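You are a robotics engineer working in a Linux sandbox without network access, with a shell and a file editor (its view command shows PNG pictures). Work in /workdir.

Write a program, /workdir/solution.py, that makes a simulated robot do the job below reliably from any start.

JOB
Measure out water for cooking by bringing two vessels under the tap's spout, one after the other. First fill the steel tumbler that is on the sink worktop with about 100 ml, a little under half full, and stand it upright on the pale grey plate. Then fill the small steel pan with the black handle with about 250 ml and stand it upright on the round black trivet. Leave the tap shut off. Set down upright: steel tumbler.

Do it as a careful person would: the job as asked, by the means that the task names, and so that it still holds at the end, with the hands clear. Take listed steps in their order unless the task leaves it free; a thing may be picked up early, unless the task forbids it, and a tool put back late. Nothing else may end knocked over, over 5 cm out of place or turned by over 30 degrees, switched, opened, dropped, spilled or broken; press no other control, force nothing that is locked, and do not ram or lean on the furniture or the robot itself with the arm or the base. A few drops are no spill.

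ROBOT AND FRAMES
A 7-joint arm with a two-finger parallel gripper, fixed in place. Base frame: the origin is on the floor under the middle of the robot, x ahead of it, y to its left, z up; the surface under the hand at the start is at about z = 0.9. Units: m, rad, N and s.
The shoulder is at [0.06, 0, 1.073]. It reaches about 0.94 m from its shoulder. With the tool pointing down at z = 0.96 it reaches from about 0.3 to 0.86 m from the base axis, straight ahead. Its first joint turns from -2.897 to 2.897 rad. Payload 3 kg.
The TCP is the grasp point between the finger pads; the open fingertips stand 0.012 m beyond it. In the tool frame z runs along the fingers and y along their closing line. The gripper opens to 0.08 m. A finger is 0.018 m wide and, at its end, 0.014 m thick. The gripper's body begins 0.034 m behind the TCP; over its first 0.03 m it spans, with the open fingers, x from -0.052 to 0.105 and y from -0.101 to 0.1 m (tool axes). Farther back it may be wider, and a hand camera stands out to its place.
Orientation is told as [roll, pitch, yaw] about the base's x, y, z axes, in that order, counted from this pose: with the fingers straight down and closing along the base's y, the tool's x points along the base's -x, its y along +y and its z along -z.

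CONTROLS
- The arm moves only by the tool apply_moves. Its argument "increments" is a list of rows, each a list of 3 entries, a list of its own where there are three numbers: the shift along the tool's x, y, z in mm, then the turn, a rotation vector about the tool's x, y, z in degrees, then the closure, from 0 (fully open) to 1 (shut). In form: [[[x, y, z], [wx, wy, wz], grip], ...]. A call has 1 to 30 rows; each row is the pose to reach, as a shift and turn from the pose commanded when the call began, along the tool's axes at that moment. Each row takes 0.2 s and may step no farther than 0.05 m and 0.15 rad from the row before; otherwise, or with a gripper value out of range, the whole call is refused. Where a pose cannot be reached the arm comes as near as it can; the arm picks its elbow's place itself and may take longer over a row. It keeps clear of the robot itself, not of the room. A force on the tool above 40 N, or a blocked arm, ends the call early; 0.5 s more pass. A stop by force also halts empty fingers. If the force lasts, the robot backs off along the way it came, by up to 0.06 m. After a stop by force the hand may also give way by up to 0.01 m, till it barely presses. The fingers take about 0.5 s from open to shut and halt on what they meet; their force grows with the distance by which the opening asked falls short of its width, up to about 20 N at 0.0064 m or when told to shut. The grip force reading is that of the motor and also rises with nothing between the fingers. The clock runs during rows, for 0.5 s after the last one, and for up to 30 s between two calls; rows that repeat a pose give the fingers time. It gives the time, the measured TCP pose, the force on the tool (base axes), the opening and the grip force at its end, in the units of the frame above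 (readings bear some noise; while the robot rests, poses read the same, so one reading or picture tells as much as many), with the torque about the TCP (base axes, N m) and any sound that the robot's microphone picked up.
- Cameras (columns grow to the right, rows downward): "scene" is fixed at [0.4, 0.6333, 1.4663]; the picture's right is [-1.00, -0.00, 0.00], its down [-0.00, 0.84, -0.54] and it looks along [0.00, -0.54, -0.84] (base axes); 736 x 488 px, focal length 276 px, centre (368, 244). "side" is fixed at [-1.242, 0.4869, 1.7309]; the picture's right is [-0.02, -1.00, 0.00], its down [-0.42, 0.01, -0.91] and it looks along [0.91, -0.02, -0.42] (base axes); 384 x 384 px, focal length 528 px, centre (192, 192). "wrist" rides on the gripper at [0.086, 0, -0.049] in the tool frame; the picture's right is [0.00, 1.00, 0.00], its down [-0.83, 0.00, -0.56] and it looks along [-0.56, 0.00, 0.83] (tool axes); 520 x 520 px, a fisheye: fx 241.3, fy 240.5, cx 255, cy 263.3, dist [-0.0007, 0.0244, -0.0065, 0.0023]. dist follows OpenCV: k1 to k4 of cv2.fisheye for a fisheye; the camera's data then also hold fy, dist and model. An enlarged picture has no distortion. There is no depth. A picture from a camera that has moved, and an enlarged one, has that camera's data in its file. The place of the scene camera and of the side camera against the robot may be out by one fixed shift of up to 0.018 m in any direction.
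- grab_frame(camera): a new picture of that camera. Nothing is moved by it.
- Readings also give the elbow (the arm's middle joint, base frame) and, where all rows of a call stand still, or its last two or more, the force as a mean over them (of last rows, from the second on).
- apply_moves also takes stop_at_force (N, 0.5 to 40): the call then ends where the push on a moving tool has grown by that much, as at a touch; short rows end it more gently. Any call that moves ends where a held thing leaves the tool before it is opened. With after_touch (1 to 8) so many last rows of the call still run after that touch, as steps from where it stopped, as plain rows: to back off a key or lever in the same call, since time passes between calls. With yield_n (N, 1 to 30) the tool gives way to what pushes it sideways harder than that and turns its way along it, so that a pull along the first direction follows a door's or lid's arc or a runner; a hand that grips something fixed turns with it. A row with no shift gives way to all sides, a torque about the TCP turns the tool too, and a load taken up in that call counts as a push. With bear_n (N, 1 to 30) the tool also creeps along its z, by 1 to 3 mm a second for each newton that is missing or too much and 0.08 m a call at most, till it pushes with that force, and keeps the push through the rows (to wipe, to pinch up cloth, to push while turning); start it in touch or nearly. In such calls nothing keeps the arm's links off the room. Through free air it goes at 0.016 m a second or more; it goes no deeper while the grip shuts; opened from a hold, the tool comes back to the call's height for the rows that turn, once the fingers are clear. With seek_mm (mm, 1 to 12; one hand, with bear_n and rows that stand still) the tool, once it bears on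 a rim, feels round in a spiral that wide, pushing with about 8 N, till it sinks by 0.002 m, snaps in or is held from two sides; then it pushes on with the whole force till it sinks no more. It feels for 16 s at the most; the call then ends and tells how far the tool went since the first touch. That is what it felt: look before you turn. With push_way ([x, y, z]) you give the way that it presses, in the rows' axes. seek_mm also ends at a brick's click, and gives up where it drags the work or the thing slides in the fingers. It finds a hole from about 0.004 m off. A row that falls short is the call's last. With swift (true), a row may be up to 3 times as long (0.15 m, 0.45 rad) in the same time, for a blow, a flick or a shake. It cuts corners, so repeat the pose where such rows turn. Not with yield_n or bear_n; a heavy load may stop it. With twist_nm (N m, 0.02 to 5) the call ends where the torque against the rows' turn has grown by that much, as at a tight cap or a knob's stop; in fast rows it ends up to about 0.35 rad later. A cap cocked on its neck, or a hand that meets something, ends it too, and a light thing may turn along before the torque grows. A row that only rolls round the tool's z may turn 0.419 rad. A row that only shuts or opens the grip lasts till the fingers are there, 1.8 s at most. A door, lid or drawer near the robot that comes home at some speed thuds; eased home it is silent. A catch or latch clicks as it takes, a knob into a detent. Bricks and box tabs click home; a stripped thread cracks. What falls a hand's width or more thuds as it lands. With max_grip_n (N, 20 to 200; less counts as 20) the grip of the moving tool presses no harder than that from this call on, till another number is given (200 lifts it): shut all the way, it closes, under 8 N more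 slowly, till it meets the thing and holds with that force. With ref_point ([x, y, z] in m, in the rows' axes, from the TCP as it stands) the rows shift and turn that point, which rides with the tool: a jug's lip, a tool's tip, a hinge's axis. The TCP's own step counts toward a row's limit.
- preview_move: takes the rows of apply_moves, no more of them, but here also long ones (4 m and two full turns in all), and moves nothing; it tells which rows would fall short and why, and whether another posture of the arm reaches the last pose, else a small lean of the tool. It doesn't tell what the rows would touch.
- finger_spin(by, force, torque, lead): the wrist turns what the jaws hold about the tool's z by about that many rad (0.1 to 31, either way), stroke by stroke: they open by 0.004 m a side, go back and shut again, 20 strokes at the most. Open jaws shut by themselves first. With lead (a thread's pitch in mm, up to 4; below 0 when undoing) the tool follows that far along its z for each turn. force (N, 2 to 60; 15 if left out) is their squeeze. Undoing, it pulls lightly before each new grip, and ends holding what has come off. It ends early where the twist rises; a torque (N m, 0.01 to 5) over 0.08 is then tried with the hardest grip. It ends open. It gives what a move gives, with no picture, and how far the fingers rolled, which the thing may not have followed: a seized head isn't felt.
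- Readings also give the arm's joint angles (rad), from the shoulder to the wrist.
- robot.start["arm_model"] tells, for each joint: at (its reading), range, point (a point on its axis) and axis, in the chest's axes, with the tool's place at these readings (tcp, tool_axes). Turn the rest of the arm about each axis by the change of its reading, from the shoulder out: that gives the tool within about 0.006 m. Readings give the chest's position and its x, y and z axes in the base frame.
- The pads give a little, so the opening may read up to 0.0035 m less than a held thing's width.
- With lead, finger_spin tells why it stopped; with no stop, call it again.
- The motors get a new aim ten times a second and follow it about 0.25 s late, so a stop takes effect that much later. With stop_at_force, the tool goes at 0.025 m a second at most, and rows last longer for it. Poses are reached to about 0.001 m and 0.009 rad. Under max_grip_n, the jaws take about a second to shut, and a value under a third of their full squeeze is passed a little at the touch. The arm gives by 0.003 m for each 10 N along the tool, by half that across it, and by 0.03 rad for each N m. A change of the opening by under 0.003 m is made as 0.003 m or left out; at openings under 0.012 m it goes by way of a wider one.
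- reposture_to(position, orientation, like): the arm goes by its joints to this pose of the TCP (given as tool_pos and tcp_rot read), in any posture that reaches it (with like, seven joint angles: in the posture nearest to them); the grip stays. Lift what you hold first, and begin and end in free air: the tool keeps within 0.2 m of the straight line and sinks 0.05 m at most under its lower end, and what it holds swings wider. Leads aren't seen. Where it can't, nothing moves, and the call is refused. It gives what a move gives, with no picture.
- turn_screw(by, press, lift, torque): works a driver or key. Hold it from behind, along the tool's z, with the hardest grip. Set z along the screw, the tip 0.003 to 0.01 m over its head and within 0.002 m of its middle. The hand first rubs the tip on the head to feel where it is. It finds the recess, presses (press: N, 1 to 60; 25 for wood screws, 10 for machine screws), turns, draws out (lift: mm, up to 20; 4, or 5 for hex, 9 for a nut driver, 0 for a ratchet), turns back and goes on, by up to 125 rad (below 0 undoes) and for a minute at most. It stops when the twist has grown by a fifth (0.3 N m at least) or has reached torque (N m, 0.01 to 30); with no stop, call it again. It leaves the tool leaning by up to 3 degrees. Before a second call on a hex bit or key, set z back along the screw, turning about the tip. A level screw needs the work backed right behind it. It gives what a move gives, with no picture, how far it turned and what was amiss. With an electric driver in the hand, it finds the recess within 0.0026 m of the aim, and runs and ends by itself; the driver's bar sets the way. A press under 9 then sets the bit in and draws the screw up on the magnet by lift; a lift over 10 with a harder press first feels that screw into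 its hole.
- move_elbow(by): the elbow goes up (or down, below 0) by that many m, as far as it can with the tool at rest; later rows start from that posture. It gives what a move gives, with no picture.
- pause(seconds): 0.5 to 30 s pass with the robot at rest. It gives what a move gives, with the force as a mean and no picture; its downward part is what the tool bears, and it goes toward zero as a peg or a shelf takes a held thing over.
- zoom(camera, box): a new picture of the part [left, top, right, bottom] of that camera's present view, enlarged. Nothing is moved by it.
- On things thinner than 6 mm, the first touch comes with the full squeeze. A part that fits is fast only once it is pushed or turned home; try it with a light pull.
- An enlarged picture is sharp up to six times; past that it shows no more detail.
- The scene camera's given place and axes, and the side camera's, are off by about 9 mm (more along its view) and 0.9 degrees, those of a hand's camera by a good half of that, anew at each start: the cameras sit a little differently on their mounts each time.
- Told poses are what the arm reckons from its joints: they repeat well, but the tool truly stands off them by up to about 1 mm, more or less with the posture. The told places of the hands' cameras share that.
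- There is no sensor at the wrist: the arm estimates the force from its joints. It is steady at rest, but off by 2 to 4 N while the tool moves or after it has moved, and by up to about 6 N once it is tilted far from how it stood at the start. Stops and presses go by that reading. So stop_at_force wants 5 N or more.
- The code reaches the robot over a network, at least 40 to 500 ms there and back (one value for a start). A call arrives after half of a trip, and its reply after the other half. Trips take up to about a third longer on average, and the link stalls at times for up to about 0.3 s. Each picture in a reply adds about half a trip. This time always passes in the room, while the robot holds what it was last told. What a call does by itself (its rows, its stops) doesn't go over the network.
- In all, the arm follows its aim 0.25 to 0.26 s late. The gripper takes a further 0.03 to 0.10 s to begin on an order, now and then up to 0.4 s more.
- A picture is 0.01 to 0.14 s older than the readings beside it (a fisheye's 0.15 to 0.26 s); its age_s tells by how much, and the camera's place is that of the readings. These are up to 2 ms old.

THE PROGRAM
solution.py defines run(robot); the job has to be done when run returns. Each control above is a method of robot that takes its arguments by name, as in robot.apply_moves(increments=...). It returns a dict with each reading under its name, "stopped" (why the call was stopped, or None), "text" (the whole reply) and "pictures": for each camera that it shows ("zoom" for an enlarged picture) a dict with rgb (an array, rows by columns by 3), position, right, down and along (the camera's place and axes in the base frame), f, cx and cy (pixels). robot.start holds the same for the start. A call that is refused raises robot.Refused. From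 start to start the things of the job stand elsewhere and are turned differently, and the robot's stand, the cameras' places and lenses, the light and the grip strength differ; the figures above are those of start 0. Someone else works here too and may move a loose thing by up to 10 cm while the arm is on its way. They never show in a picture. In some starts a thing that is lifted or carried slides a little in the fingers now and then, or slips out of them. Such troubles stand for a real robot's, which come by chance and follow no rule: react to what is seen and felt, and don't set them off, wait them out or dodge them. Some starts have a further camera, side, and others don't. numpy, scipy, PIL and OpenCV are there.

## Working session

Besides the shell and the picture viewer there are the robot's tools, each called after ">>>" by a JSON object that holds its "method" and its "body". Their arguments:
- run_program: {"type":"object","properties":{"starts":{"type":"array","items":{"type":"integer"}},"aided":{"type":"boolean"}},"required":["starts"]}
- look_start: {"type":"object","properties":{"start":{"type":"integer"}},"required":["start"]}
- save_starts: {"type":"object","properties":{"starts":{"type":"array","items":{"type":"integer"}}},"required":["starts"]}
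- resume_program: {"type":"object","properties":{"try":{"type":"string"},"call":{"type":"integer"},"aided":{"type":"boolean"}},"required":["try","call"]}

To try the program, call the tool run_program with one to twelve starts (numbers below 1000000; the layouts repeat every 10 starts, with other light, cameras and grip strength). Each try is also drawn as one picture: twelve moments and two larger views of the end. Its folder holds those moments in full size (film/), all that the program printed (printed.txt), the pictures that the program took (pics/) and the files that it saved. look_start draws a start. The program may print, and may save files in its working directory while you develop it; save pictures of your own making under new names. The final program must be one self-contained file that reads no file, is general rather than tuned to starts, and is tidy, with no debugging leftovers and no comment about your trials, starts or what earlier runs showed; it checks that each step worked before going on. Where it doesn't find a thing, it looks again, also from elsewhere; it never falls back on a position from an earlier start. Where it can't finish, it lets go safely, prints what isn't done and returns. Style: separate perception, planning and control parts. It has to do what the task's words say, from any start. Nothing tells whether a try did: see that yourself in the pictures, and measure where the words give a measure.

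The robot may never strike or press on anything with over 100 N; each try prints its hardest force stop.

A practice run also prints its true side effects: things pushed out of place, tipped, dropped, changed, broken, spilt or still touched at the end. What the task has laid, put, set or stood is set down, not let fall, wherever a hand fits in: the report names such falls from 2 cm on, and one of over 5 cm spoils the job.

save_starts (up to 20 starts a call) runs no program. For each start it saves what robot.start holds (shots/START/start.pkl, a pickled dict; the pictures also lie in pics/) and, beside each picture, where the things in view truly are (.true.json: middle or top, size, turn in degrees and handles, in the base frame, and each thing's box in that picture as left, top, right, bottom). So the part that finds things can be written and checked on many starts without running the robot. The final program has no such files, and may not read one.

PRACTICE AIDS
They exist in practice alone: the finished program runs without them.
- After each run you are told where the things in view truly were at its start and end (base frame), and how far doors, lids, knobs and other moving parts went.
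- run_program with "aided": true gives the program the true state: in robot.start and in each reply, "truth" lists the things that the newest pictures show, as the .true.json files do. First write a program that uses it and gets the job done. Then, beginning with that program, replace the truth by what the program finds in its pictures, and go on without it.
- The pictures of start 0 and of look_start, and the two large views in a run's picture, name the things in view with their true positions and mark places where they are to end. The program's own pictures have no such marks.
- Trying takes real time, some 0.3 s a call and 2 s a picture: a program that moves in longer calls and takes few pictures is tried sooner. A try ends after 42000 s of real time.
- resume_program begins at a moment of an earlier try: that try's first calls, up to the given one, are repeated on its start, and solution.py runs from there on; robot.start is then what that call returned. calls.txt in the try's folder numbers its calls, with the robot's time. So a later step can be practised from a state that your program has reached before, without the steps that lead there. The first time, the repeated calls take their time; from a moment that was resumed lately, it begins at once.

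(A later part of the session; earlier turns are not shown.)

```bash
cd /workdir; cat src/d_plan.py src/e_control.py
```

```text
# ---------------------------------------------------------------- planning

# Spheres (x, y, z, radius) in the tool's frame round the hand and its camera.
HAND_SPHERES = (
    [(0, 0, z, 0.052) for z in (-0.245, -0.2, -0.16)]
    + [(0, 0, -0.125, 0.048), (-0.012, -0.065, -0.122, 0.026), (0.012, -0.065, -0.122, 0.026)]
    + [(0, y, z, r) for y in np.linspace(-0.082, 0.082, 7)
       for z, r in ((-0.054, 0.023), (-0.082, 0.028))]
    + [(-0.036, 0, -0.07, 0.022), (-0.036, 0, -0.09, 0.022)]
    + [(0.05, 0, -0.088, 0.014), (0.07, 0, -0.076, 0.014), (0.093, 0, -0.06, 0.021)])


class Kinematics:
    """The arm's chain, for many postures at once."""

    def __init__(self, start):
        model, chest = start["arm_model"], np.array(start["chest position"])
        self.rest = np.array(model["at"])
        self.low, self.high = np.array(model["range"]).T
        self.points = np.array(model["point"]) + chest
        self.axes = np.array(model["axis"]) / length(model["axis"])[:, None]
        self.tcp = np.array(model["tcp"]) + chest
        self.tool = Rotation.from_matrix(np.array(model["tool_axes"]).T).as_matrix()

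    def forward(self, q):
        """TCP, tool axes, and each joint's point and axis."""
        rot, shift = np.tile(np.eye(3), (len(q), 1, 1)), np.zeros((len(q), 3))
        points, axes = [], []
        for j, (point, axis) in enumerate(zip(self.points, self.axes)):
            points.append(rot @ point + shift)
            axes.append(rot @ axis)
            rot = rot @ turn(axis, q[:, j] - self.rest[j])
            shift = points[-1] - rot @ point
        return (rot @ self.tcp + shift, rot @ self.tool,
                np.stack(points, 1), np.stack(axes, 1))

    def follow(self, q, poses):
        """The least change of joints that reaches the poses, as the arm
        itself picks it, and how far each stays short."""
        goal = tool_axes(poses)
        for _ in range(3):
            tcp, tool, points, axes = self.forward(q)
            twist = np.cross(tool, goal, axis=1).sum(2) / 2
            error = np.concatenate([poses[:, :3] - tcp, 0.3 * twist], 1)
            jac = np.concatenate([np.cross(axes, tcp[:, None] - points), 0.3 * axes], 2)
            square = jac.transpose(0, 2, 1) @ jac + 2e-5 * np.eye(6)
            step = (jac @ np.linalg.solve(square, error[..., None]))[..., 0]
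            step /= np.maximum(1, np.abs(step).max(1) / 0.4)[:, None]
            q = np.clip(q + step, self.low, self.high)
        return q, length(error)

    def upright(self, q, pose):
        """The posture for the same pose with the elbow straight up."""
        q = q[None].copy()
        for _ in range(30):
            q[0, 2] -= np.clip(q[0, 2], -0.15, 0.15)
            q, _ = self.follow(q, pose[None])
        return q[0]

    def spheres(self, q, on_tool):
        """Centres and radii of spheres round the elbow, forearm and wrist,
        followed by those that ride on the tool."""
        tcp, tool, points, axes = self.forward(q)
        wrist, along, across = points[:, 4], axes[:, 4], axes[:, 5]
        motor = tcp - 0.207 * tool[:, :, 2]
        links = [(points[:, 3], 0.09), (points[:, 2], 0.075), ((wrist + motor) / 2, 0.054)]
        links += [(wrist - back * along + side * across, r) for back, side, r in (
            (0.3, 0, 0.065), (0.22, 0, 0.063), (0.17, 0.045, 0.05), (0.115, 0.08, 0.042),
            (0.06, 0.085, 0.045), (0, 0.08, 0.056), (0, 0.04, 0.056), (0, -0.005, 0.056))]
        centres = np.concatenate([np.stack([c for c, _ in links], 1),
                                  tcp[:, None] + on_tool[:, :3] @ tool.transpose(0, 2, 1)], 1)
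        return centres, np.r_[[r for _, r in links], on_tool[:, 3]]


def finger_spheres(opening):
    return [(0, side * (opening / 2 + y), z, 0.01) for side in (-1, 1)
            for y, z in ((0.007, 0.003), (0.012, -0.012), (0.017, -0.026))]


def load_spheres(vessel, pose):
    """Spheres in the tool's frame round a vessel that is held at this pose."""
    if vessel.handle:
        spheres = [(*(0.036 * level(a) + 0.036 * UP), 0.039) for a in rad(np.arange(0, 360, 45))]
        spheres += [(-reach, 0, z, r) for reach, z, r in vessel.handle]
    else:
        spheres = [(0, 0, 0.03, 0.035), (0, 0, 0.066, 0.04)]
    spheres = np.array(spheres)
    return np.c_[(vessel.frame.out(spheres[:, :3]) - pose[:3]) @ tool_axes(pose), spheres[:, 3]]


class Room:
    """What there is to keep clear of: walls, worktop, rods and round things."""

    def __init__(self, sink, things, without=()):
        self.sink = sink
        self.things = [thing for thing in things if thing.name not in without]
        chains = {
            "spout": (sink.out(SPOUT), 0.014),
            "column": (sink.out([(0, 0, TOP), (0, 0, 0.975)]), 0.025),
            "hub": (sink.out([(0, 0, LEVER_HUB[2]), LEVER_HUB]), 0.018),
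            "lever": (sink.out([LEVER_HUB, LEVER_HUB + 0.1 * UP]), 0.015),
            "stream": (sink.out([OUTLET, OUTLET - 0.4 * UP]), 0.005),
            "ledge": (sink.out(LEDGE), 0.04),
            "rail": (sink.out(TOWEL_RAIL), 0.02),
            "pole": (np.array(ROBOT_POLE), 0.03)}
        for thing in self.things:
            if thing.handle:
                ends = [(-reach, 0, z) for reach, z, _ in thing.handle]
                chains[thing.name] = (thing.frame.out(ends), thing.handle[-1][2])
        rods = [(a, b - a, r) for name, (chain, r) in chains.items() if name not in without
                for a, b in zip(chain, chain[1:])]
        self.starts, self.spans, self.radii = map(np.array, zip(*rods))

    def distances(self, points):
        """Each point's distance to the surfaces, the rods and the things."""
        u, v, z = np.moveaxis(self.sink.into(points), -1, 0)
        (u0, v0), (u1, v1) = BASIN
        inside = np.maximum(np.minimum.reduce([u - u0, u1 - u, v - v0, v1 - v]), 0)
        top = np.where(inside > 0, np.hypot(inside, np.maximum(z - TOP, 0)), z - TOP)
        surfaces = np.minimum.reduce([top, z - BASIN_FLOOR, BACK_WALL - u, v - SIDE_WALL])
        along = points @ self.spans.T - (self.starts * self.spans).sum(1)
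        share = np.clip(along / length(self.spans) ** 2, 0, 1)
        square = ((points ** 2).sum(-1)[..., None] - 2 * points @ self.starts.T
                  + length(self.starts) ** 2
                  - 2 * share * along + (share * length(self.spans)) ** 2)
        rods = (np.sqrt(np.maximum(square, 0)) - self.radii).min(-1)
        things = np.ones_like(z)
        for thing in self.things:
            out = length(points[..., :2] - thing.place[:2]) - thing.radius
            up = z - thing.place[2] - thing.height
            things = np.minimum(things, np.where((out > 0) & (up > 0), np.hypot(out, up),
                                                 np.maximum(out, up)))
        return np.stack([surfaces, rods, things])


class Planner:
    """Picks among ways of doing a step, and bends the route that leads there,
    by playing the arm's motion through."""

    ROUTE_STEPS, LEG_STEPS = 24, 3
    TOUCH = -0.006               # the spheres are a little larger than the arm

    def __init__(self, kinematics):
        self.kinematics = kinematics
        self.random = np.random.default_rng(0)

    def routes(self, here, goals, bends):
        t = np.linspace(0, 1, self.ROUTE_STEPS + 1)[1:, None]
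        return (here + t * (goals[:, None] - here)
                + 3 * t * (1 - t) * ((1 - t) * bends[:, :1] + t * bends[:, 1:]))

    def play(self, q, paths, room, hand, load):
        """The joints at the end, the cost and the least clearance of paths."""
        kin, on_tool = self.kinematics, np.concatenate([hand, load])
        cost, least = np.zeros(len(q)), np.ones(len(q))
        self.log = []  # DEV
        for poses in paths.swapaxes(0, 1):
            before = q
            q, short = kin.follow(q, poses)
            centres, radii = kin.spheres(q, on_tool)
            gaps = room.distances(centres) - radii
            margins = np.minimum(q - kin.low, kin.high - q)
            travel = length(q - before)
            sideways = q[:, 2]  # DEV
            cost += (8 * np.exp(-np.maximum(gaps, -0.05) / 0.011).sum((0, 2))
                     + 5 * np.exp(-margins / 0.06).sum(1) + 2 * travel + 20 * travel ** 2
                     + (q[:, 2] / 0.9) ** 4 + 2000 * short)
            if len(load):
                cost += 10 * np.maximum(poses[:, 2] - TOP - 0.08, 0)
            least = np.minimum(least, gaps.min((0, 2)))
            least[short > 0.003] = -1
            self.log.append((gaps, sideways))  # DEV
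        self.logs.append(self.log)  # DEV
        return q, cost, least

    def best(self, q, here, options, rooms, hand, load):
        """The route to the first pose of the best option, and that option.
        The first room holds for the route, the second for the option."""
        options = np.array(options)
        options[..., 3] += (here[3] + wrap(options[:, :1, 3] - here[3]) - options[:, :1, 3])
        unwound = options.copy()
        unwound[..., 3] -= 2 * np.pi * np.sign(options[:, :1, 3] - here[3])
        options = np.concatenate([options, unwound[np.abs(options[:, 0, 3] - here[3]) > 1.2]])
        spread = np.array([0.1, 0.1, 0.07, 0.6, 0.0 if len(load) else 0.5])
        inward = -level(np.arctan2(here[1], here[0]))
        seeds = [np.r_[by, 0, 0] for by in (0 * UP, 0.12 * UP, 0.06 * UP + 0.15 * inward)]
        plain = len(options) * len(seeds)
        picks = np.arange(plain + 200) % len(options)
        bends = np.array(seeds)[np.arange(plain + 200) // len(options) % 3, None].repeat(2, 1)
        bends[plain:] += self.random.normal(size=(200, 2, 5)) * spread
        for scale in (0.7, 0.5, 0.3, 0.2, 0.0):
            self.logs = []  # DEV
            routes = self.routes(here, options[picks, 0], bends)
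            ends, cost, least = self.play(np.tile(q, (len(picks), 1)), routes, rooms[0], hand, load)
            if options.shape[1] > 1:
                legs = [np.linspace(a, b, self.LEG_STEPS + 1)[1:] for a, b in
                        zip(options[picks].swapaxes(0, 1), options[picks].swapaxes(0, 1)[1:])]
                ends, more, less = self.play(ends, np.concatenate(legs).swapaxes(0, 1),
                                             rooms[1], hand, load)
                cost, least = cost + 2 * more, np.minimum(least, less)
            cost += 10 * ends[:, 2] ** 2 + 1000 * (least < self.TOUCH)
            order = np.argsort(cost)
            first, route, option = order[0], routes[order[0]], options[picks[order[0]]]
            kept = np.resize(order[:10], 120)
            picks, bends = picks[kept], bends[kept]
            picks[90:] = np.clip(picks[90:] + self.random.integers(-4, 5, 30), 0, len(options) - 1)
            bends[10:] += self.random.normal(size=(110, 2, 5)) * spread * scale
        G = np.array([g[:, first] for l in self.logs for g, _ in l]); S = np.array([w[first] for l in self.logs for _, w in l])  # DEV
        print('   plan cost %.1f clear %.3f' % (cost[first], least[first]), 'at', [int(i) for i in np.unravel_index(G.argmin(), G.shape)], 'swivel %.2f end %.2f' % (np.abs(S).max(), S[-1]), np.round(option[-1, :3], 3), np.round(np.degrees(option[-1, 3:])), np.round(ends[first], 2), 'top %.3f' % route[:, 2].max())  # DEV
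        if least[first] < self.TOUCH:
            raise Trouble("no clear way for the arm")
        return route, option


def lever_grips(sink, angle):
    """Ways to take the lever: from the front and right, under the spout's arch."""
    point = LEVER_HUB + LEVER_ARM * np.array([-np.sin(angle), 0, np.cos(angle)])
    grips = [sink.pose(point, yaw, lean) for yaw in (25, 30, 35, 40) for lean in (65, 70, 75, 80)]
    return [[shifted(grip, -0.06 * tool_axes(grip)[:, 2]), grip] for grip in grips]


@dataclass
class Handling:
    """How a vessel is held. Points are in the vessel's frame, angles in degrees."""
    point: tuple                 # of the TCP
    yaw: float
    lean: float
    opening: float               # of the fingers on their way to it
    widths: tuple                # the least and greatest opening of a good hold
    lead_in: tuple               # shifts from the grip of the poses before it
    fill_lean: float             # the lean that keeps the hand clear of the spout
    fill_reach: float            # from the TCP to the stream
    fill_step: float             # from beside the stream to under it
    stand_lean: float
    peeks: tuple                 # shifts from where it is stood that show its support


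# The tumbler is taken from the side, under its lip. The pads close under the
# pan's handle, which then lies in the fingers as in a cradle.
HANDLING = {
    TUMBLER.name: Handling((-0.003, 0, 0.075), 0, 25, 0.08, (0.058, 0.073),
                           ((-0.025, 0, 0.11), (-0.025, 0, 0.06), (-0.025, 0, 0)),
                           50, 0.011, 0.06, 25, ((-0.02, 0, 0.07),)),
    PAN.name: Handling((-0.135, 0, 0.049), 180, 0, 0.056, (0.002, 0.014),
                       ((0, 0, 0.14), (0, 0, 0.05)),
                       -8, 0.155, 0.085, -2, ((0.2, 0.11, 0.05), (0.2, -0.11, 0.05)))}


def headings_round(place, degrees):
    """Headings to both sides of the one from the robot to a place."""
    return np.arctan2(place[1], place[0]) + rad(np.arange(-degrees, degrees + 1, 10))


def lead_in(vessel, grip):
    """The poses by which the open hand comes to a grip, or leaves it."""
    how = HANDLING[vessel.name]
    return [shifted(grip, turn(UP, grip[3] - rad(how.yaw)) @ by) for by in how.lead_in]


def vessel_grips(vessel):
    """Ways to take a vessel, from a hover over it."""
    how = HANDLING[vessel.name]
    headings = [vessel.frame.heading] if vessel.handle else headings_round(vessel.place, 90)
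    grips = [Frame(vessel.place, heading).pose(how.point, how.yaw, how.lean) for heading in headings]
    return [lead_in(vessel, grip) + [grip] for grip in grips]


def fill_poses(vessel, sink):
    """Ways to bring a held vessel under the outlet: beside it, then under it."""
    how, options = HANDLING[vessel.name], []
    for heading in sink.heading + rad(np.arange(-60, 61, 10)):
        stream = Frame(sink.out((*OUTLET[:2], TOP)), heading)
        options += [[stream.pose((-how.fill_reach - back, 0, height), how.yaw, how.fill_lean)
                     for back in (how.fill_step, 0)] for height in (0.04, 0.07)]
    return options


def stand_poses(vessel, support):
    """Ways to stand a held vessel on the middle of a support."""
    how = HANDLING[vessel.name]
    return [[Frame(support.place + support.floor * UP, heading).pose(
                np.add(how.point, by), how.yaw, how.stand_lean) for by in (peek, 0.035 * UP, 0)]
            for peek in how.peeks for heading in headings_round(support.place, 120)]


def pose_gap(a, b):
    """How far two poses are apart, with a turn counted at a hand's length."""
    return length(a[:3] - b[:3]) + 0.1 * length(wrap(a[3:] - b[3:]))

# ----------------------------------------------------------------- control

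class Arm:
    """Moves the tool and keeps the latest readings."""

    ROW_TIME, MOST_ROWS = 0.2, 26

    def __init__(self, robot):
        self.robot = robot
        self.read(robot.start)
        self.pose = np.r_[self.position, robot.start["tcp_rot"][2], 0.0]
        self.closure = float(np.clip(1 - self.opening / 0.08, 0, 1))
        self.aim = self.position, self.axes

    def read(self, reply):
        self.position = np.array(reply["tool_pos"], float)
        self.axes = Rotation.from_euler("xyz", reply["tcp_rot"]).as_matrix() @ TOOL_DOWN
        self.q = np.array(reply["joint angles"], float)
        self.force = np.array(reply["wrist_force"], float)
        self.opening, self.time = reply["grip_width"], reply["time_s"]
        self.lost_hold = "left the tool" in (reply.get("stopped") or "")
        return reply

    def send(self, positions, axes, **how):
        """Run rows through these places of the tool. Tells why they stopped."""
        origin, basis = self.aim
        shifts = (positions - origin) @ basis * 1000
        turns = Rotation.from_matrix(basis.T @ axes).as_rotvec(degrees=True)
        lead = int(max(length(shifts[0]) / 45, length(turns[0]) / 7.5)) + 1
        shifts, turns = ([*np.linspace(0, rows[0], lead + 1)[1:], *rows[1:]]
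                         for rows in (shifts, turns))
        rows = [[s.tolist(), t.tolist(), self.closure] for s, t in zip(shifts, turns)]
        stopped = self.read(self.robot.apply_moves(increments=rows, **how))["stopped"]
        self.aim = (self.position, self.axes) if stopped else (positions[-1], axes[-1])
        return stopped

    def move(self, path, speed=0.2, **how):
        """Go through the poses, easing in and out. Tells whether it got there."""
        path = np.concatenate([[self.pose], np.reshape(path, (-1, 5))])
        path[:, 3] = np.unwrap(path[:, 3])
        steps = np.diff(path, axis=0)
        times = np.maximum(length(steps[:, :3]) / speed, length(steps[:, 3:]) / 0.6)
        times = np.r_[0, np.cumsum(times + 1e-6)]
        calls = int(np.ceil(times[-1] / self.ROW_TIME / (self.MOST_ROWS - 2)))
        for begin in np.arange(calls) * times[-1] / calls:
            count = int(np.ceil(times[-1] / calls / self.ROW_TIME)) + 2
            ramp = np.minimum(np.minimum(np.arange(count) + 1, count - np.arange(count)), 3)
            when = begin + np.cumsum(ramp) / ramp.sum() * times[-1] / calls
            poses = np.stack([np.interp(when, times, part) for part in path.T], 1)
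            stopped = self.send(poses[:, :3], tool_axes(poses), **how)
            misses = (length(poses[:, :3] - self.position)
                      + 0.1 * length(length(tool_axes(poses) - self.axes)))
            self.aim = self.position, self.axes
            if stopped or misses[-1] > 0.012:
                self.pose = np.r_[self.position, poses[misses.argmin(), 3:]]
                return False
            self.pose = poses[-1]
        return True

    def reposture(self, q):
        """Take another posture for the same pose."""
        x, y, z, yaw, lean = self.pose.tolist()
        self.read(self.robot.reposture_to(position=[x, y, z], like=q.tolist(),
                                          orientation=[0.0, -lean, wrap(yaw)]))
        self.aim = self.position, self.axes

    def grip(self, opening):
        """Set the fingers, and tell the opening that they come to."""
        self.closure = 1 - opening / 0.08
        self.send(self.aim[0][None], self.aim[1][None])
        return self.opening

    def swing(self, hub, axis, angle):
        """Turn the tool's aim slowly about a line."""
        count = int(abs(angle) / 0.025) + 1
        turns = turn(axis, np.linspace(0, angle, count + 1)[1:])
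        self.send(hub + turns @ (self.aim[0] - hub), turns @ self.aim[1])

    def relax(self):
        """Aim at where the tool stands, so that it bears on nothing."""
        self.send(self.position[None], self.axes[None])
        self.pose = np.r_[self.position, self.pose[3:]]

    def wait(self, seconds):
        self.read(self.robot.pause(seconds=seconds))

    def picture(self, mount):
        return View(self.robot.grab_frame(camera="wrist")["pictures"]["wrist"], self.axes, mount)

    def enlarge(self, view, point, half=70):
        """A new, enlarged picture of the part of a view round a point."""
        x, y = np.clip(view.project(point)[0], half, len(view.shade) - half).astype(int).tolist()
        reply = self.robot.zoom(camera="wrist", box=[x - half, y - half, x + half, y + half])
        return View(reply["pictures"]["zoom"], self.axes, view.mount)
```

```bash
cd /workdir; cat src/f_job.py src/spy.py src/x_level.py
```

```text
# ----------------------------------------------------------------- the job

ORDERS = (TUMBLER, 100, PLATE), (PAN, 250, TRIVET)
THIN_STREAM, SHUT = rad(5.5), rad(-2.0)
TOUCH_FORCE, WEIGHING_TIME = 7, 1.0

# Poses in the sink's frame, as (point, yaw, lean), for looking at the worktop.
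OVERVIEW = (-0.38, 0.42, 1.2), 0, 0
STREAM_VIEW = (-0.35, 0.15, 1.17), -35, 5
SURVEY = ((-0.36, 0.25, 1.22), 90, 0), OVERVIEW, ((-0.36, 0.28, 1.22), -80, 0), STREAM_VIEW


class Job:
    def __init__(self, robot):
        self.robot = robot
        self.arm, self.scene = Arm(robot), Scene()
        self.planner = Planner(Kinematics(robot.start))
        self.held, self.load, self.hold = None, np.zeros((0, 4)), None
        self.lever, self.tap_shut = 0.0, True
        self.water = {vessel.name: 0.0 for vessel, _, _ in ORDERS}
        self.weighings, self.done = [], set()

    # Moving and looking

    def carried(self):
        """The held vessel where it now is, as a list."""
        if not self.held:
            return []
        place, heading = self.hold
        return [self.held.at(self.arm.position + self.arm.axes @ place, self.arm.pose[3] + heading)]

    def check_hold(self):
        if self.held and (self.arm.lost_hold
                          or self.arm.opening < 0.6 * HANDLING[self.held.name].widths[0]):
            raise Dropped(f"the {self.held.name} slipped from the fingers")

    def move(self, path, speed, **how):
        arrived = self.arm.move(path, speed, **how)
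        self.check_hold()
        return arrived

    def go(self, options, without=()):
        """Go to the first pose of the best option, and return that option.
        The things named may be touched in the rest of it."""
        arm, kinematics = self.arm, self.planner.kinematics
        hand = np.array(HAND_SPHERES + finger_spheres(arm.opening))
        rooms = [Room(self.scene.sink, self.scene.things.values(), names) for names in ((), without)]
        for _ in range(3):
            if abs(arm.q[2]) > 0.2 and not self.held:
                q = kinematics.upright(arm.q, arm.pose)
                centres, radii = kinematics.spheres(np.linspace(arm.q, q, 6), hand)
                if (rooms[0].distances(centres) - radii).min() > 0.025:
                    arm.reposture(q)
            route, option = self.planner.best(arm.q, arm.pose, options, rooms, hand, self.load)
            if self.move(route, 0.15 if self.held else 0.2):
                return option
        raise Trouble("the arm was held up on its way")

    def view_from(self, point, yaw, lean):
        self.go([[self.scene.sink.pose(point, yaw, lean)]])
        return self.arm.picture(self.scene.mount)

    def look_at(self, name):
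        """Take a picture and renew the scene. Tells whether the thing was
        seen (None if its place is out of sight)."""
        view, thing = self.arm.picture(self.scene.mount), self.scene.things[name]
        if thing.wall and view.position[2] < thing.place[2] + thing.height:
            return flanks_shown(thing, view)
        self.scene.follow_all(view, self.carried(), but=name)
        return self.scene.follow(name, view, self.carried())

    def find_sink(self):
        arm, scene = self.arm, self.scene
        views = [View(self.robot.start["pictures"]["wrist"], arm.axes, scene.mount)]
        for swing in (-40, 80, None):
            scene.sink = spot_sink(views)
            if scene.sink:
                return
            if swing:
                arm.move(arm.pose + [0, 0, 0, rad(swing), 0])
                views.append(arm.picture(scene.mount))
        raise Trouble("the sink was not found")

    def survey(self):
        """Measure the sink and the camera's seat, and find all the things."""
        scene = self.scene
        scene.things = {"unseen": Thing("unseen", 0.45, 0.23).at(scene.sink.out((-0.2, 0.7, TOP)))}
        for _ in range(2):
            views = [self.view_from(*spec) for spec in SURVEY]
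            sink = measure_sink(scene.sink, views, scene.mount)
            if sink:
                break
            scene.mount[:] = 0
            scene.sink = spot_sink(views) or scene.sink
        else:
            raise Trouble("the sink's outline was not made out")
        scene.sink, scene.things = sink, {}
        for shape in (MIXER, BOTTLE):
            scene.locate(shape, views)
        self.find([shape for shape in (PLATE, TRIVET, PAN, TUMBLER) if not scene.locate(shape, views)])

    def find(self, shapes):
        """Look all over the worktop for things, from several places."""
        for shift in ((-0.02, 0.06, 0), (0.03, 0.14, 0.02)):
            if shapes:
                views = [self.view_from(np.add(point, shift), *angles) for point, *angles in SURVEY[:3]]
                shapes = [shape for shape in shapes if not self.scene.locate(shape, views)]
        if shapes:
            raise Trouble("not found standing on the worktop: " + ", ".join(s.name for s in shapes))

    def approach(self, name, ways):
        """Follow one of the ways to a thing, with a look at it before each
        step, and start anew where it has moved or is not seen. Returns the
        way's last pose, which is still to be gone to."""
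        blind, doubted = [], False
        for _ in range(6):
            options = ways(self.scene.things[name])
            fresh = [way for way in options if all(abs(wrap(way[0][3] - b)) > 0.6 for b in blind)]
            way = self.go(fresh or options, without=(name,))
            for step in range(1, len(way)):
                last = step == len(way) - 1
                seen = self.look_at(name)
                missing = seen is False or (seen is None and step == 1)
                excused = doubted if last else self.held and len(blind) > 1
                renewed = min(ways(self.scene.things[name]), key=lambda w: pose_gap(w[-1], way[-1]))
                moved = pose_gap(renewed[-1], way[-1]) > 0.01
                if moved or (missing and not excused):
                    break
                if last:
                    return renewed[-1]
                way[step:] = renewed[step:]
                if not self.move(way[step], 0.05, stop_at_force=TOUCH_FORCE):
                    break
            print('   approach broke', name, step, seen, moved)  # DEV
            doubted = last and not moved
            self.move(way[step - 1::-1], 0.08)
            if step == 1 and missing:
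                blind.append(way[0][3])
                if not self.held:
                    self.find([self.scene.things[name]])
        raise Trouble(f"the hand did not get to the {name}")

    # The tap

    def lever_bearing(self):
        u, _, z = self.scene.sink.into(self.arm.position) - LEVER_HUB
        return np.arctan2(-u, z)

    def turn_lever(self, goal):
        """Take the lever, turn it to an angle or to its stop, and let go."""
        arm, sink = self.arm, self.scene.sink
        arm.grip(0.04)
        hover, grip = self.go(lever_grips(sink, self.lever), without=("lever", "hub"))
        if arm.move(grip, 0.05, stop_at_force=10) and 0.008 < arm.grip(0.0) < 0.016:
            arm.relax()
            zero, unloaded = self.lever_bearing() - self.lever, arm.force
            for _ in range(5):
                arm.swing(sink.out(LEVER_HUB), -sink.axes[:, 1], goal - self.lever)
                self.lever = self.lever_bearing() - zero
                push = abs((arm.force - unloaded) @ sink.axes[:, 0])
                print('   lever is %.1f push %.1f' % (np.degrees(self.lever), push))  # DEV
                if goal < 0 and (push > 28 or push > 7 and self.lever < rad(1)):
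                    self.lever = 0.0
                    break
                if push > 28 or abs(goal - self.lever) < rad(0.4):
                    break
            self.lever = max(self.lever, 0.0)
            arm.relax()
        arm.grip(0.04)
        arm.move(hover, 0.1)

    def water_runs(self):
        view = self.view_from(*STREAM_VIEW)
        middle = self.scene.sink.out(OUTLET - 0.15 * UP)
        return stream_shown(self.arm.enlarge(view, middle), self.scene.sink)

    def open_tap(self):
        self.tap_shut = False
        for more in rad([0, 1.5, 3]):
            self.turn_lever(THIN_STREAM + more)
            if self.water_runs():
                return
        raise Trouble("no water came from the tap")

    def shut_tap(self):
        self.go([[self.scene.sink.pose(*STREAM_VIEW)]])
        for _ in range(3):
            self.turn_lever(SHUT)
            if not self.water_runs() and self.lever == 0:
                self.tap_shut = True
                return
            self.lever = max(self.lever, rad(2))
        raise Trouble("the tap did not shut")

    # The vessels

    def pick(self, name):
        arm, how = self.arm, HANDLING[name]
        for _ in range(3):
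            arm.grip(how.opening)
            grip = self.approach(name, vessel_grips)
            vessel = self.scene.things[name]
            if (arm.move(grip, 0.05, stop_at_force=TOUCH_FORCE)
                    and how.widths[0] < arm.grip(0.0) < how.widths[1]):
                self.held, self.load = self.scene.things.pop(name), load_spheres(vessel, grip)
                self.hold = (vessel.place - grip[:3]) @ tool_axes(grip), -rad(how.yaw)
                self.move(shifted(grip, 0.035 * UP), 0.05)
                return
            arm.grip(how.opening)
            arm.move(lead_in(vessel, arm.pose)[::-1], 0.08)
        raise Trouble(f"the fingers got no hold of the {name}")

    def fill(self, amount):
        """Hold the vessel in the stream, weighing it, till it has its amount."""
        arm, name, readings = self.arm, self.held.name, []
        beside, under = self.go(fill_poses(self.held, self.scene.sink), without=("stream",))
        if not self.move(under, 0.15):
            raise Trouble(f"the {name} did not get under the spout")
        began, before = arm.time, self.water[name]
        self.weighings.append(readings)
        cycle, left = 0.0, np.inf
        while left > cycle:
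            arm.wait(WEIGHING_TIME)
            self.check_hold()
            readings.append((arm.time, *arm.force))
            flow = likely_flow(self.lever, *weighed_flow(self.weighings))
            own, error = weighed_flow([readings])
            if len(readings) > 5 and own + 3 * error < 0.4 * TAP_FLOW * (self.lever - LEVER_PLAY):
                self.move(beside, 0.15)
                raise Trouble(f"no water runs into the {name}")
            cycle = (arm.time - began) / len(readings)
            way_out = cycle - WEIGHING_TIME + 1.0
            left = (amount - before) / flow - (arm.time - began) - way_out
        time.sleep(max(left, 0))
        self.move(beside, 0.15)
        self.water[name] = before + flow * (arm.time - began)
        print('   flow %.2f own %.2f +- %.2f lever %.2f in stream %.2f' % (flow, own, error, TAP_FLOW * (self.lever - LEVER_PLAY), arm.time - began))  # DEV
        print(f"{name}: {self.water[name]:.0f} ml")

    def set_down(self, pose):
        """Lower the vessel till it bears, and let go. Tells whether it bore
        at the height that was expected."""
        bears = not self.move(shifted(pose, -0.012 * UP), 0.02, stop_at_force=TOUCH_FORCE)
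        if not bears or self.arm.position[2] - pose[2] > 0.022:
            self.move(shifted(pose, 0.04 * UP), 0.05)
            return False
        vessel = self.carried()[0]
        foot = pose[2] - HANDLING[vessel.name].point[2]
        self.let_go()
        self.scene.things[vessel.name] = vessel.at((*vessel.place[:2], foot), vessel.frame.heading)
        return True

    def let_go(self):
        """Open the fingers and, unless the spout is over them, draw them up."""
        arm, vessel = self.arm, self.held
        self.held, self.load = None, np.zeros((0, 4))
        arm.grip(HANDLING[vessel.name].opening)
        if self.scene.sink.into(arm.position)[1] > 0.17:
            arm.move(lead_in(vessel, arm.pose)[::-1], 0.08)

    def stand(self, support):
        for _ in range(3):
            if self.set_down(self.approach(support, lambda thing: stand_poses(self.held, thing))):
                return
        raise Trouble(f"the {self.held.name} did not come to stand on the {support}")

    def serve(self, vessel, amount, support):
        """Fill a vessel, unless it is filled, and stand it on its support."""
        name = vessel.name
        for _ in range(4):
            try:
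                self.pick(name)
                if self.water[name] < 0.92 * amount:
                    self.fill(amount)
                self.stand(support.name)
            except Dropped as trouble:
                print(trouble)
                self.let_go()
            if name not in self.scene.things or not self.look_at(name):
                self.find([vessel])
            if self.water[name] > 0 and self.scene.stands_on(name, support.name):
                self.done.add(name)
                return
        raise Trouble(f"the {name} does not stand on the {support.name}")

    # The whole

    def check_all(self):
        """Look at the finished work, and put right what is not in its place."""
        for vessel, amount, support in ORDERS:
            view = self.view_from(*OVERVIEW)
            self.find([shape for shape in (support, vessel)
                       if self.scene.follow(shape.name, view) is False])
            if not self.scene.stands_on(vessel.name, support.name):
                self.done.discard(vessel.name)
                self.serve(vessel, amount, support)

    def do(self):
        self.find_sink()
        self.survey()
        self.open_tap()
        for order in ORDERS:
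            self.serve(*order)
        self.shut_tap()
        self.check_all()

    def put_back(self):
        """Stand the held vessel where it was taken from."""
        if self.held:
            spot = Thing("spot", 0, 0).at(self.held.place)
            way = self.go([way[1:] for way in stand_poses(self.held, spot)])
            self.set_down(way[-1])

    def give_up(self):
        """Leave things safe, as far as that can be done."""
        for step in (self.put_back, self.shut_tap):
            try:
                if self.held or not self.tap_shut:
                    step()
            except (Trouble, self.robot.Refused) as trouble:
                print(trouble)
        for vessel, amount, support in ORDERS:
            if vessel.name not in self.done:
                print(f"Not done: {amount} ml in the {vessel.name}, stood on the {support.name}")
        if not self.tap_shut:
            print("Not done: the tap is not shut")


def run(robot):
    robot = Spy(robot)  # DEV
    job = Job(robot)
    try:
        job.do()
        print("Done: both vessels are filled and stand in their places, and the tap is shut")
    except (Trouble, robot.Refused) as trouble:
        print("Stopped:", trouble)
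        job.give_up()

import pickle, time as _time, builtins
_log = open('log.txt', 'w')


def print(*a, **k):
    builtins.print(*a, file=_log, flush=True)
    if not str(a[0]).startswith(' '): builtins.print(*a)


SPY_NAMES = set('survey find open_tap shut_tap turn_lever water_runs pick approach fill stand set_down let_go serve check_all give_up go'.split())


class Spy:
    """Development wrapper: logs calls and saves pictures."""
    def __init__(self, robot):
        self.robot, self.start, self.Refused = robot, robot.start, robot.Refused
        self.truth, self.n, self.t0, self.tag = {}, 0, _time.time(), ''
        self.note('start', robot.start, {})

    def note(self, name, o, kw):
        extra = {k: v for k, v in kw.items() if k != 'increments'}
        if 'tool_pos' not in o:
            print('  #%d %s (%.0fs) %s %s' % (self.n, name, _time.time() - self.t0, extra, self.tag))
            o = dict({k: v for k, v in self.last.items() if k not in ('pictures', 'truth', 'text')}, **o)
        else:
            self.last = o
            print('  #%d %s t %.1f (%.0fs) p %s r %s F %s T %s w %s %s q %s %s %s' % (
            self.n, name[:5], o['time_s'], _time.time() - self.t0, o['tool_pos'], o['tcp_rot'], o['wrist_force'], o['ft_torque'], o['grip_width'],
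            o['finger_force'], np.round(o['joint angles'], 2).tolist(), extra or '', o.get('stopped') or ''), self.tag)
        for line in o['text'].split('\n'):
            if any(w in line for w in ('sound', 'hear', 'short', 'thud', 'micro')): print('      TEXT', line)
        for t in o.get('truth') or []:
            old = self.truth.get(t['name'])
            self.truth[t['name']] = t
            if old and (np.abs(np.subtract(old['centre'], t['centre'])).max() > 0.0025 or abs(old.get('now', 0) - t.get('now', 0)) > 0.05 or abs(old.get('tilt', 0) - t.get('tilt', 0)) > 1):
                from scipy.spatial.transform import Rotation as R
                axes = R.from_euler('xyz', o['tcp_rot']).as_matrix() @ TOOL_DOWN
                print('      TRUE', t['name'], t['centre'], 'tilt', t.get('tilt'), 'yaw', t.get('yaw'), 'now', t.get('now'), 'in tool', np.round((np.array(t['centre']) - o['tool_pos']) @ axes, 3))
        if o.get('pictures'):
            pickle.dump(dict(o, tag=self.tag, known=dict(self.truth)), open('p%03d.pkl' % self.n, 'wb'))
        self.n += 1

    def __getattr__(self, name):
        def call(**kw):
            import traceback
            self.tag = '/'.join(f.name for f in traceback.extract_stack()[:-1] if f.name in SPY_NAMES)
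            o = getattr(self.robot, name)(**kw)
            self.note(name, o, kw)
            return o
        return call



_do = Job.do
SPY_NAMES.add('level')


def level_pictures(self):
    def level(name, shift, h):
        v = self.scene.things[name]
        heading = np.arctan2(v.place[1], v.place[0])
        options = [[Frame(v.place, heading + rad(a)).pose((0.086 - shift, 0, v.height + h), 0, 0)] for a in range(-120, 121, 30)]
        self.go(options)
        view = self.arm.picture(self.scene.mount)
        self.arm.enlarge(view, v.place + v.height * 0.7 * UP, 55 if v.wall else 85)
    print('   MOUNT', self.scene.mount.tolist())
    for name in (TUMBLER.name, PAN.name):
        print('   PLACE', name, self.scene.things[name].place.tolist())
        for shift, h in ((0.01, 0.16), (0.075, 0.16)) if name != PAN.name else ((0.03, 0.17), (0.17, 0.11)):
            level(name, shift, h)


def do(self):
    _do(self)
    try:
        level_pictures(self)
    except Trouble as t:
        print('level pictures failed', t)


Job.do = do
```

```bash
cd /workdir; ls dev runs; cat dev/data.py dev/lev.py dev/t17.py dev/ed.py dev/build.sh
```

```text
dev:
build.sh
c1.py
c2.py
cal.pkl
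data.py
e1.py
e2.py
e3.py
e4.py
e5.py
e6.py
e7.py
e8.py
ed.py
fake.py
fk.sh
g1.py
g2.py
g3.py
k1.py
k2.py
k3.py
kin0.py
kin1.py
lev.py
lib0.py
ls.py
mont.py
mounts.pkl
p0_head.py
rect.py
room0.py
s1.py
s2.py
s3.py
s4.py
s5.py
see0.py
see1.py
show.sh
stubjob.py
t1.py
t10.py
t11.py
t12.py
t13.py
t14.py
t15.py
t16.py
t17.py
t2.py
t3.py
t4.py
t5.py
t6.py
t7.py
t8.py
t9.py

runs:
002_start1
003_start1
004_start1
005_start1
006_start1
007_start0
007_start1
008_start0
008_start1
009_start0
010_start0
011_start1
012_start0
013_start0
014_start0
015_start0
016_start0
017_start20
017_start21
017_start22
017_start23
017_start24
017_start25
017_start26
017_start27
017_start28
017_start29
018_start20
018_start27
019_start31
019_start32
019_start33
019_start34
019_start35
019_start36
019_start38
019_start39
020_start35
020_start39
020_start40
020_start41
020_start42
020_start43
020_start44
020_start46
020_start47
020_start48
import pickle,glob,time,sys
from lib0 import rpy2R
for _f in ('a_head','b_shapes','c_see'): exec(open(f'/workdir/src/{_f}.py').read())
np.set_printoptions(precision=4,suppress=True,linewidth=200)
TAPS={1:(0.788,-0.189,0),3:(0.788,-0.239,0),7:(0.788,-0.239,0),9:(0.788,-0.239,0),0:(0.838,-0.238,45),2:(0.838,-0.238,45),5:(0.838,-0.238,45),4:(0.838,-0.188,45),8:(0.888,-0.188,45),6:(0.888,-0.238,45)}
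def truesink(s):
    u,v,y=TAPS[s%10]; o=turn(UP,rad(y))@[u,v,0]; return Frame(o,rad(y))
TRUE_NAMES = {"steel tumbler": "steel tumbler", "pan": "milk pan", "plate": "side plate", "trivet": "trivet"}
def true_thing(truth, shape):
    t = truth[TRUE_NAMES[shape.name]]
    c = np.array(t["centre"]); heading = 0.0
    if shape.handle:
        heading = rad(t["yaw"]) + np.pi
        c = np.array(t["handles"][0]) + 0.16 * level(heading)
    return shape.at((c[0],c[1],t["foot_top_z"][0]),heading)
def load(run):
    out=[]
    for f in sorted(glob.glob(f'/workdir/runs/{run}/p[0-9]*.pkl')):
        d=pickle.load(open(f,'rb')); d['axes']=rpy2R(d['tcp_rot']); d['file']=f; out.append(d)
    return out
def tagged(ds,tag,cam='wrist'): return [d for d in ds if d['tag'].startswith(tag) and cam in d['pictures']]
def sheet(ims,cols,name,H=None):
    if H: ims=[cv2.resize(i,(int(i.shape[1]*H/i.shape[0]),H),interpolation=cv2.INTER_AREA) for i in ims]
    W=max(i.shape[1] for i in ims); HH=max(i.shape[0] for i in ims)
    ims=[np.pad(i,((0,HH-i.shape[0]),(0,W-i.shape[1]),(0,0))) for i in ims]
    while len(ims)%cols: ims.append(np.zeros_like(ims[0]))
    cv2.imwrite('/workdir/v/'+name,np.vstack([np.hstack(ims[i:i+cols]) for i in range(0,len(ims),cols)])[...,::-1])
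def mk(d,mount,cam='wrist'): return View(d['pictures'][cam],d['axes'],mount)
def overlay(v,things,others=(),sc=2):
    im=cv2.resize(v.lens['rgb'],None,fx=sc,fy=sc,interpolation=cv2.INTER_CUBIC)
    for t in things:
        for _,e,off,n,w,shown in traces(t.frame,t.outline,[v],0.001,[o for o in others if o.name!=t.name]):
            for a,k,s in zip(v.project(t.frame.out(e.points))[0],w,shown):
                if s: cv2.circle(im,tuple(((a+.5)*sc).astype(int).tolist()),1,(255,255,0) if k>0.4 else (255,0,255),-1)
    return im
import re
def mount_of(run):
    txt=open(f'/workdir/runs/{run}/log.txt').read()
    return np.array(re.findall(r'measure_sink \S+ \[(.*?)\]',txt)[-1].split(),float)/1000
exec(open('data.py').read())
import re,ast
def level_views(run):
    txt=open(f'/workdir/runs/{run}/log.txt').read()
    m=re.search(r'MOUNT (\[.*\])',txt)
    if not m: return {}
    mount=np.array(ast.literal_eval(m[1]))
    ds=[d for d in load(run) if 'level' in d['tag']]
    out={}
    zs=[d for d in ds if 'zoom' in d['pictures']]; ws=[d for d in ds if 'wrist' in d['pictures']]
    for name,k in (('steel tumbler',0),('pan',2)):
        m=re.search(r'PLACE '+name+r' (\[.*\])',txt)
        if m and len(zs)>k:
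            shape=PAN if name=='pan' else TUMBLER
            views=[mk(d,mount,'zoom') for d in zs[k:k+2]]
            t=shape.at(ast.literal_eval(m[1]), true_thing(zs[k]['known'],shape).frame.heading)
            t=replace(t,frame=align(t.frame,t.rings,views,(0.003,0.002,0.001)))
            out[name]=(t,views,[mk(d,mount) for d in ws[k:k+2]])
    return out
TEAL=np.array([-1,0.5,0.5])
def ringmap(t,views,rs,zs,cue):
    a=level(rad(np.arange(0,360,2.0)))
    M=np.zeros((len(zs),len(rs)))
    for v in views:
        for i,z in enumerate(zs):
            P=t.place+rs[:,None,None]*a+z*UP
            px,sh=v.project(P)
            # visible through the mouth
            s=(t.place[2]+t.height-0.004-v.position[2])/(P[...,2]-v.position[2])
            mouth=v.position+s[...,None]*(P-v.position)
            vis=length(mouth[...,:2]-t.place[:2])<(0.031 if t.wall else 0.062)
            c=v.sample(px)
            d=np.zeros(c.shape[:2]); k=2
            diff=c[:-2*k]-c[2*k:]
            d[k:-k]=diff@cue if cue is not None else np.minimum(length(diff),0.15)
            M[i]+=(d*vis).sum(1)/np.maximum(vis.sum(1),60)
    return M/len(views)
if __name__=='__main__':
    ims=[]
    for run in sys.argv[1:]:
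        for name,(t,views,_) in level_views(run).items():
            rs=np.arange(0.018,0.036,0.0002) if t.wall else np.arange(0.045,0.072,0.0003)
            zs=np.arange(-0.004,0.075,0.0008)
            M=ringmap(t,views,rs,zs,TEAL); N=ringmap(t,views,rs,zs,None)
            i,j=np.unravel_index(M.argmax(),M.shape)
            print(run,name,len(views),'r %.4f z %.4f score %.3f'%(rs[j],zs[i],M.max()))
            for v in views:
                im=v.lens['rgb'].copy()
                for p in v.project(t.place+rs[j]*level(rad(np.arange(0,360,15)))+zs[i]*UP)[0]: cv2.circle(im,tuple(np.round(p).astype(int).tolist()),1,(255,0,0),-1)
                ims.append(im)
            if len(views)==1: ims.append(0*im)
            for A in (M,N):
                g=np.clip((A-A.min())/(A.max()-A.min())*255,0,255).astype(np.uint8)[::-1]
                ims.append(cv2.resize(np.dstack([g]*3),(520,520),interpolation=cv2.INTER_NEAREST))
    sheet(ims[:16],4,'lev.png',H=400)
exec(open('data.py').read())
from scipy.spatial import ConvexHull
PROFILE=[(0.022,0.0),(0.0255,0.003),(0.0272,0.008),(0.0285,0.02),(0.034,0.085)]
ims=[]
for run,tilt in (('020_start47',13),('020_start41',0),('020_start40',0),('020_start42',0)):
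    m=mount_of(run)
    d=[d for d in load(run) if d['tag'].startswith('serve/stand') and d['grip_width']>0.05][0]
    v=mk(d,m); t=d['known']['steel tumbler']; c=np.array(t['centre'])
    R=turn(d['axes'][:,1],rad(-tilt)); 
    im=cv2.resize(v.lens['rgb'],None,fx=3,fy=3,interpolation=cv2.INTER_CUBIC)
    for r,z in PROFILE+[(0.0397,0.0926),(0.0324,0.0888)]:
        P=c+(r*level(rad(np.arange(0,360,6)))+(z-0.047)*UP)@R.T
        for a in v.project(P)[0]: cv2.circle(im,tuple(((a+.5)*3).astype(int).tolist()),1,(255,255,0),-1)
    ims.append(im[500:1380,380:1180])
sheet(ims,2,'held.png')
def sub(f,old,new):
    s=open(f).read(); assert s.count(old)==1,(f,old,s.count(old)); open(f,'w').write(s.replace(old,new))
def between(f,a,b,new):
    s=open(f).read(); i=s.index(a); j=s.index(b,i) if b else len(s); open(f,'w').write(s[:i]+new+s[j:])
#!/bin/bash
# build.sh dev|final [extra files]
cd /workdir/src
if [ "$1" = final ]; then cat a_head.py b_shapes.py c_see.py d_plan.py e_control.py f_job.py | grep -v '# DEV$' > ../solution.py
else shift; cat a_head.py b_shapes.py c_see.py d_plan.py e_control.py spy.py f_job.py "$@" > ../solution.py; fi
python3 -m py_compile ../solution.py && wc -l ../solution.py
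```

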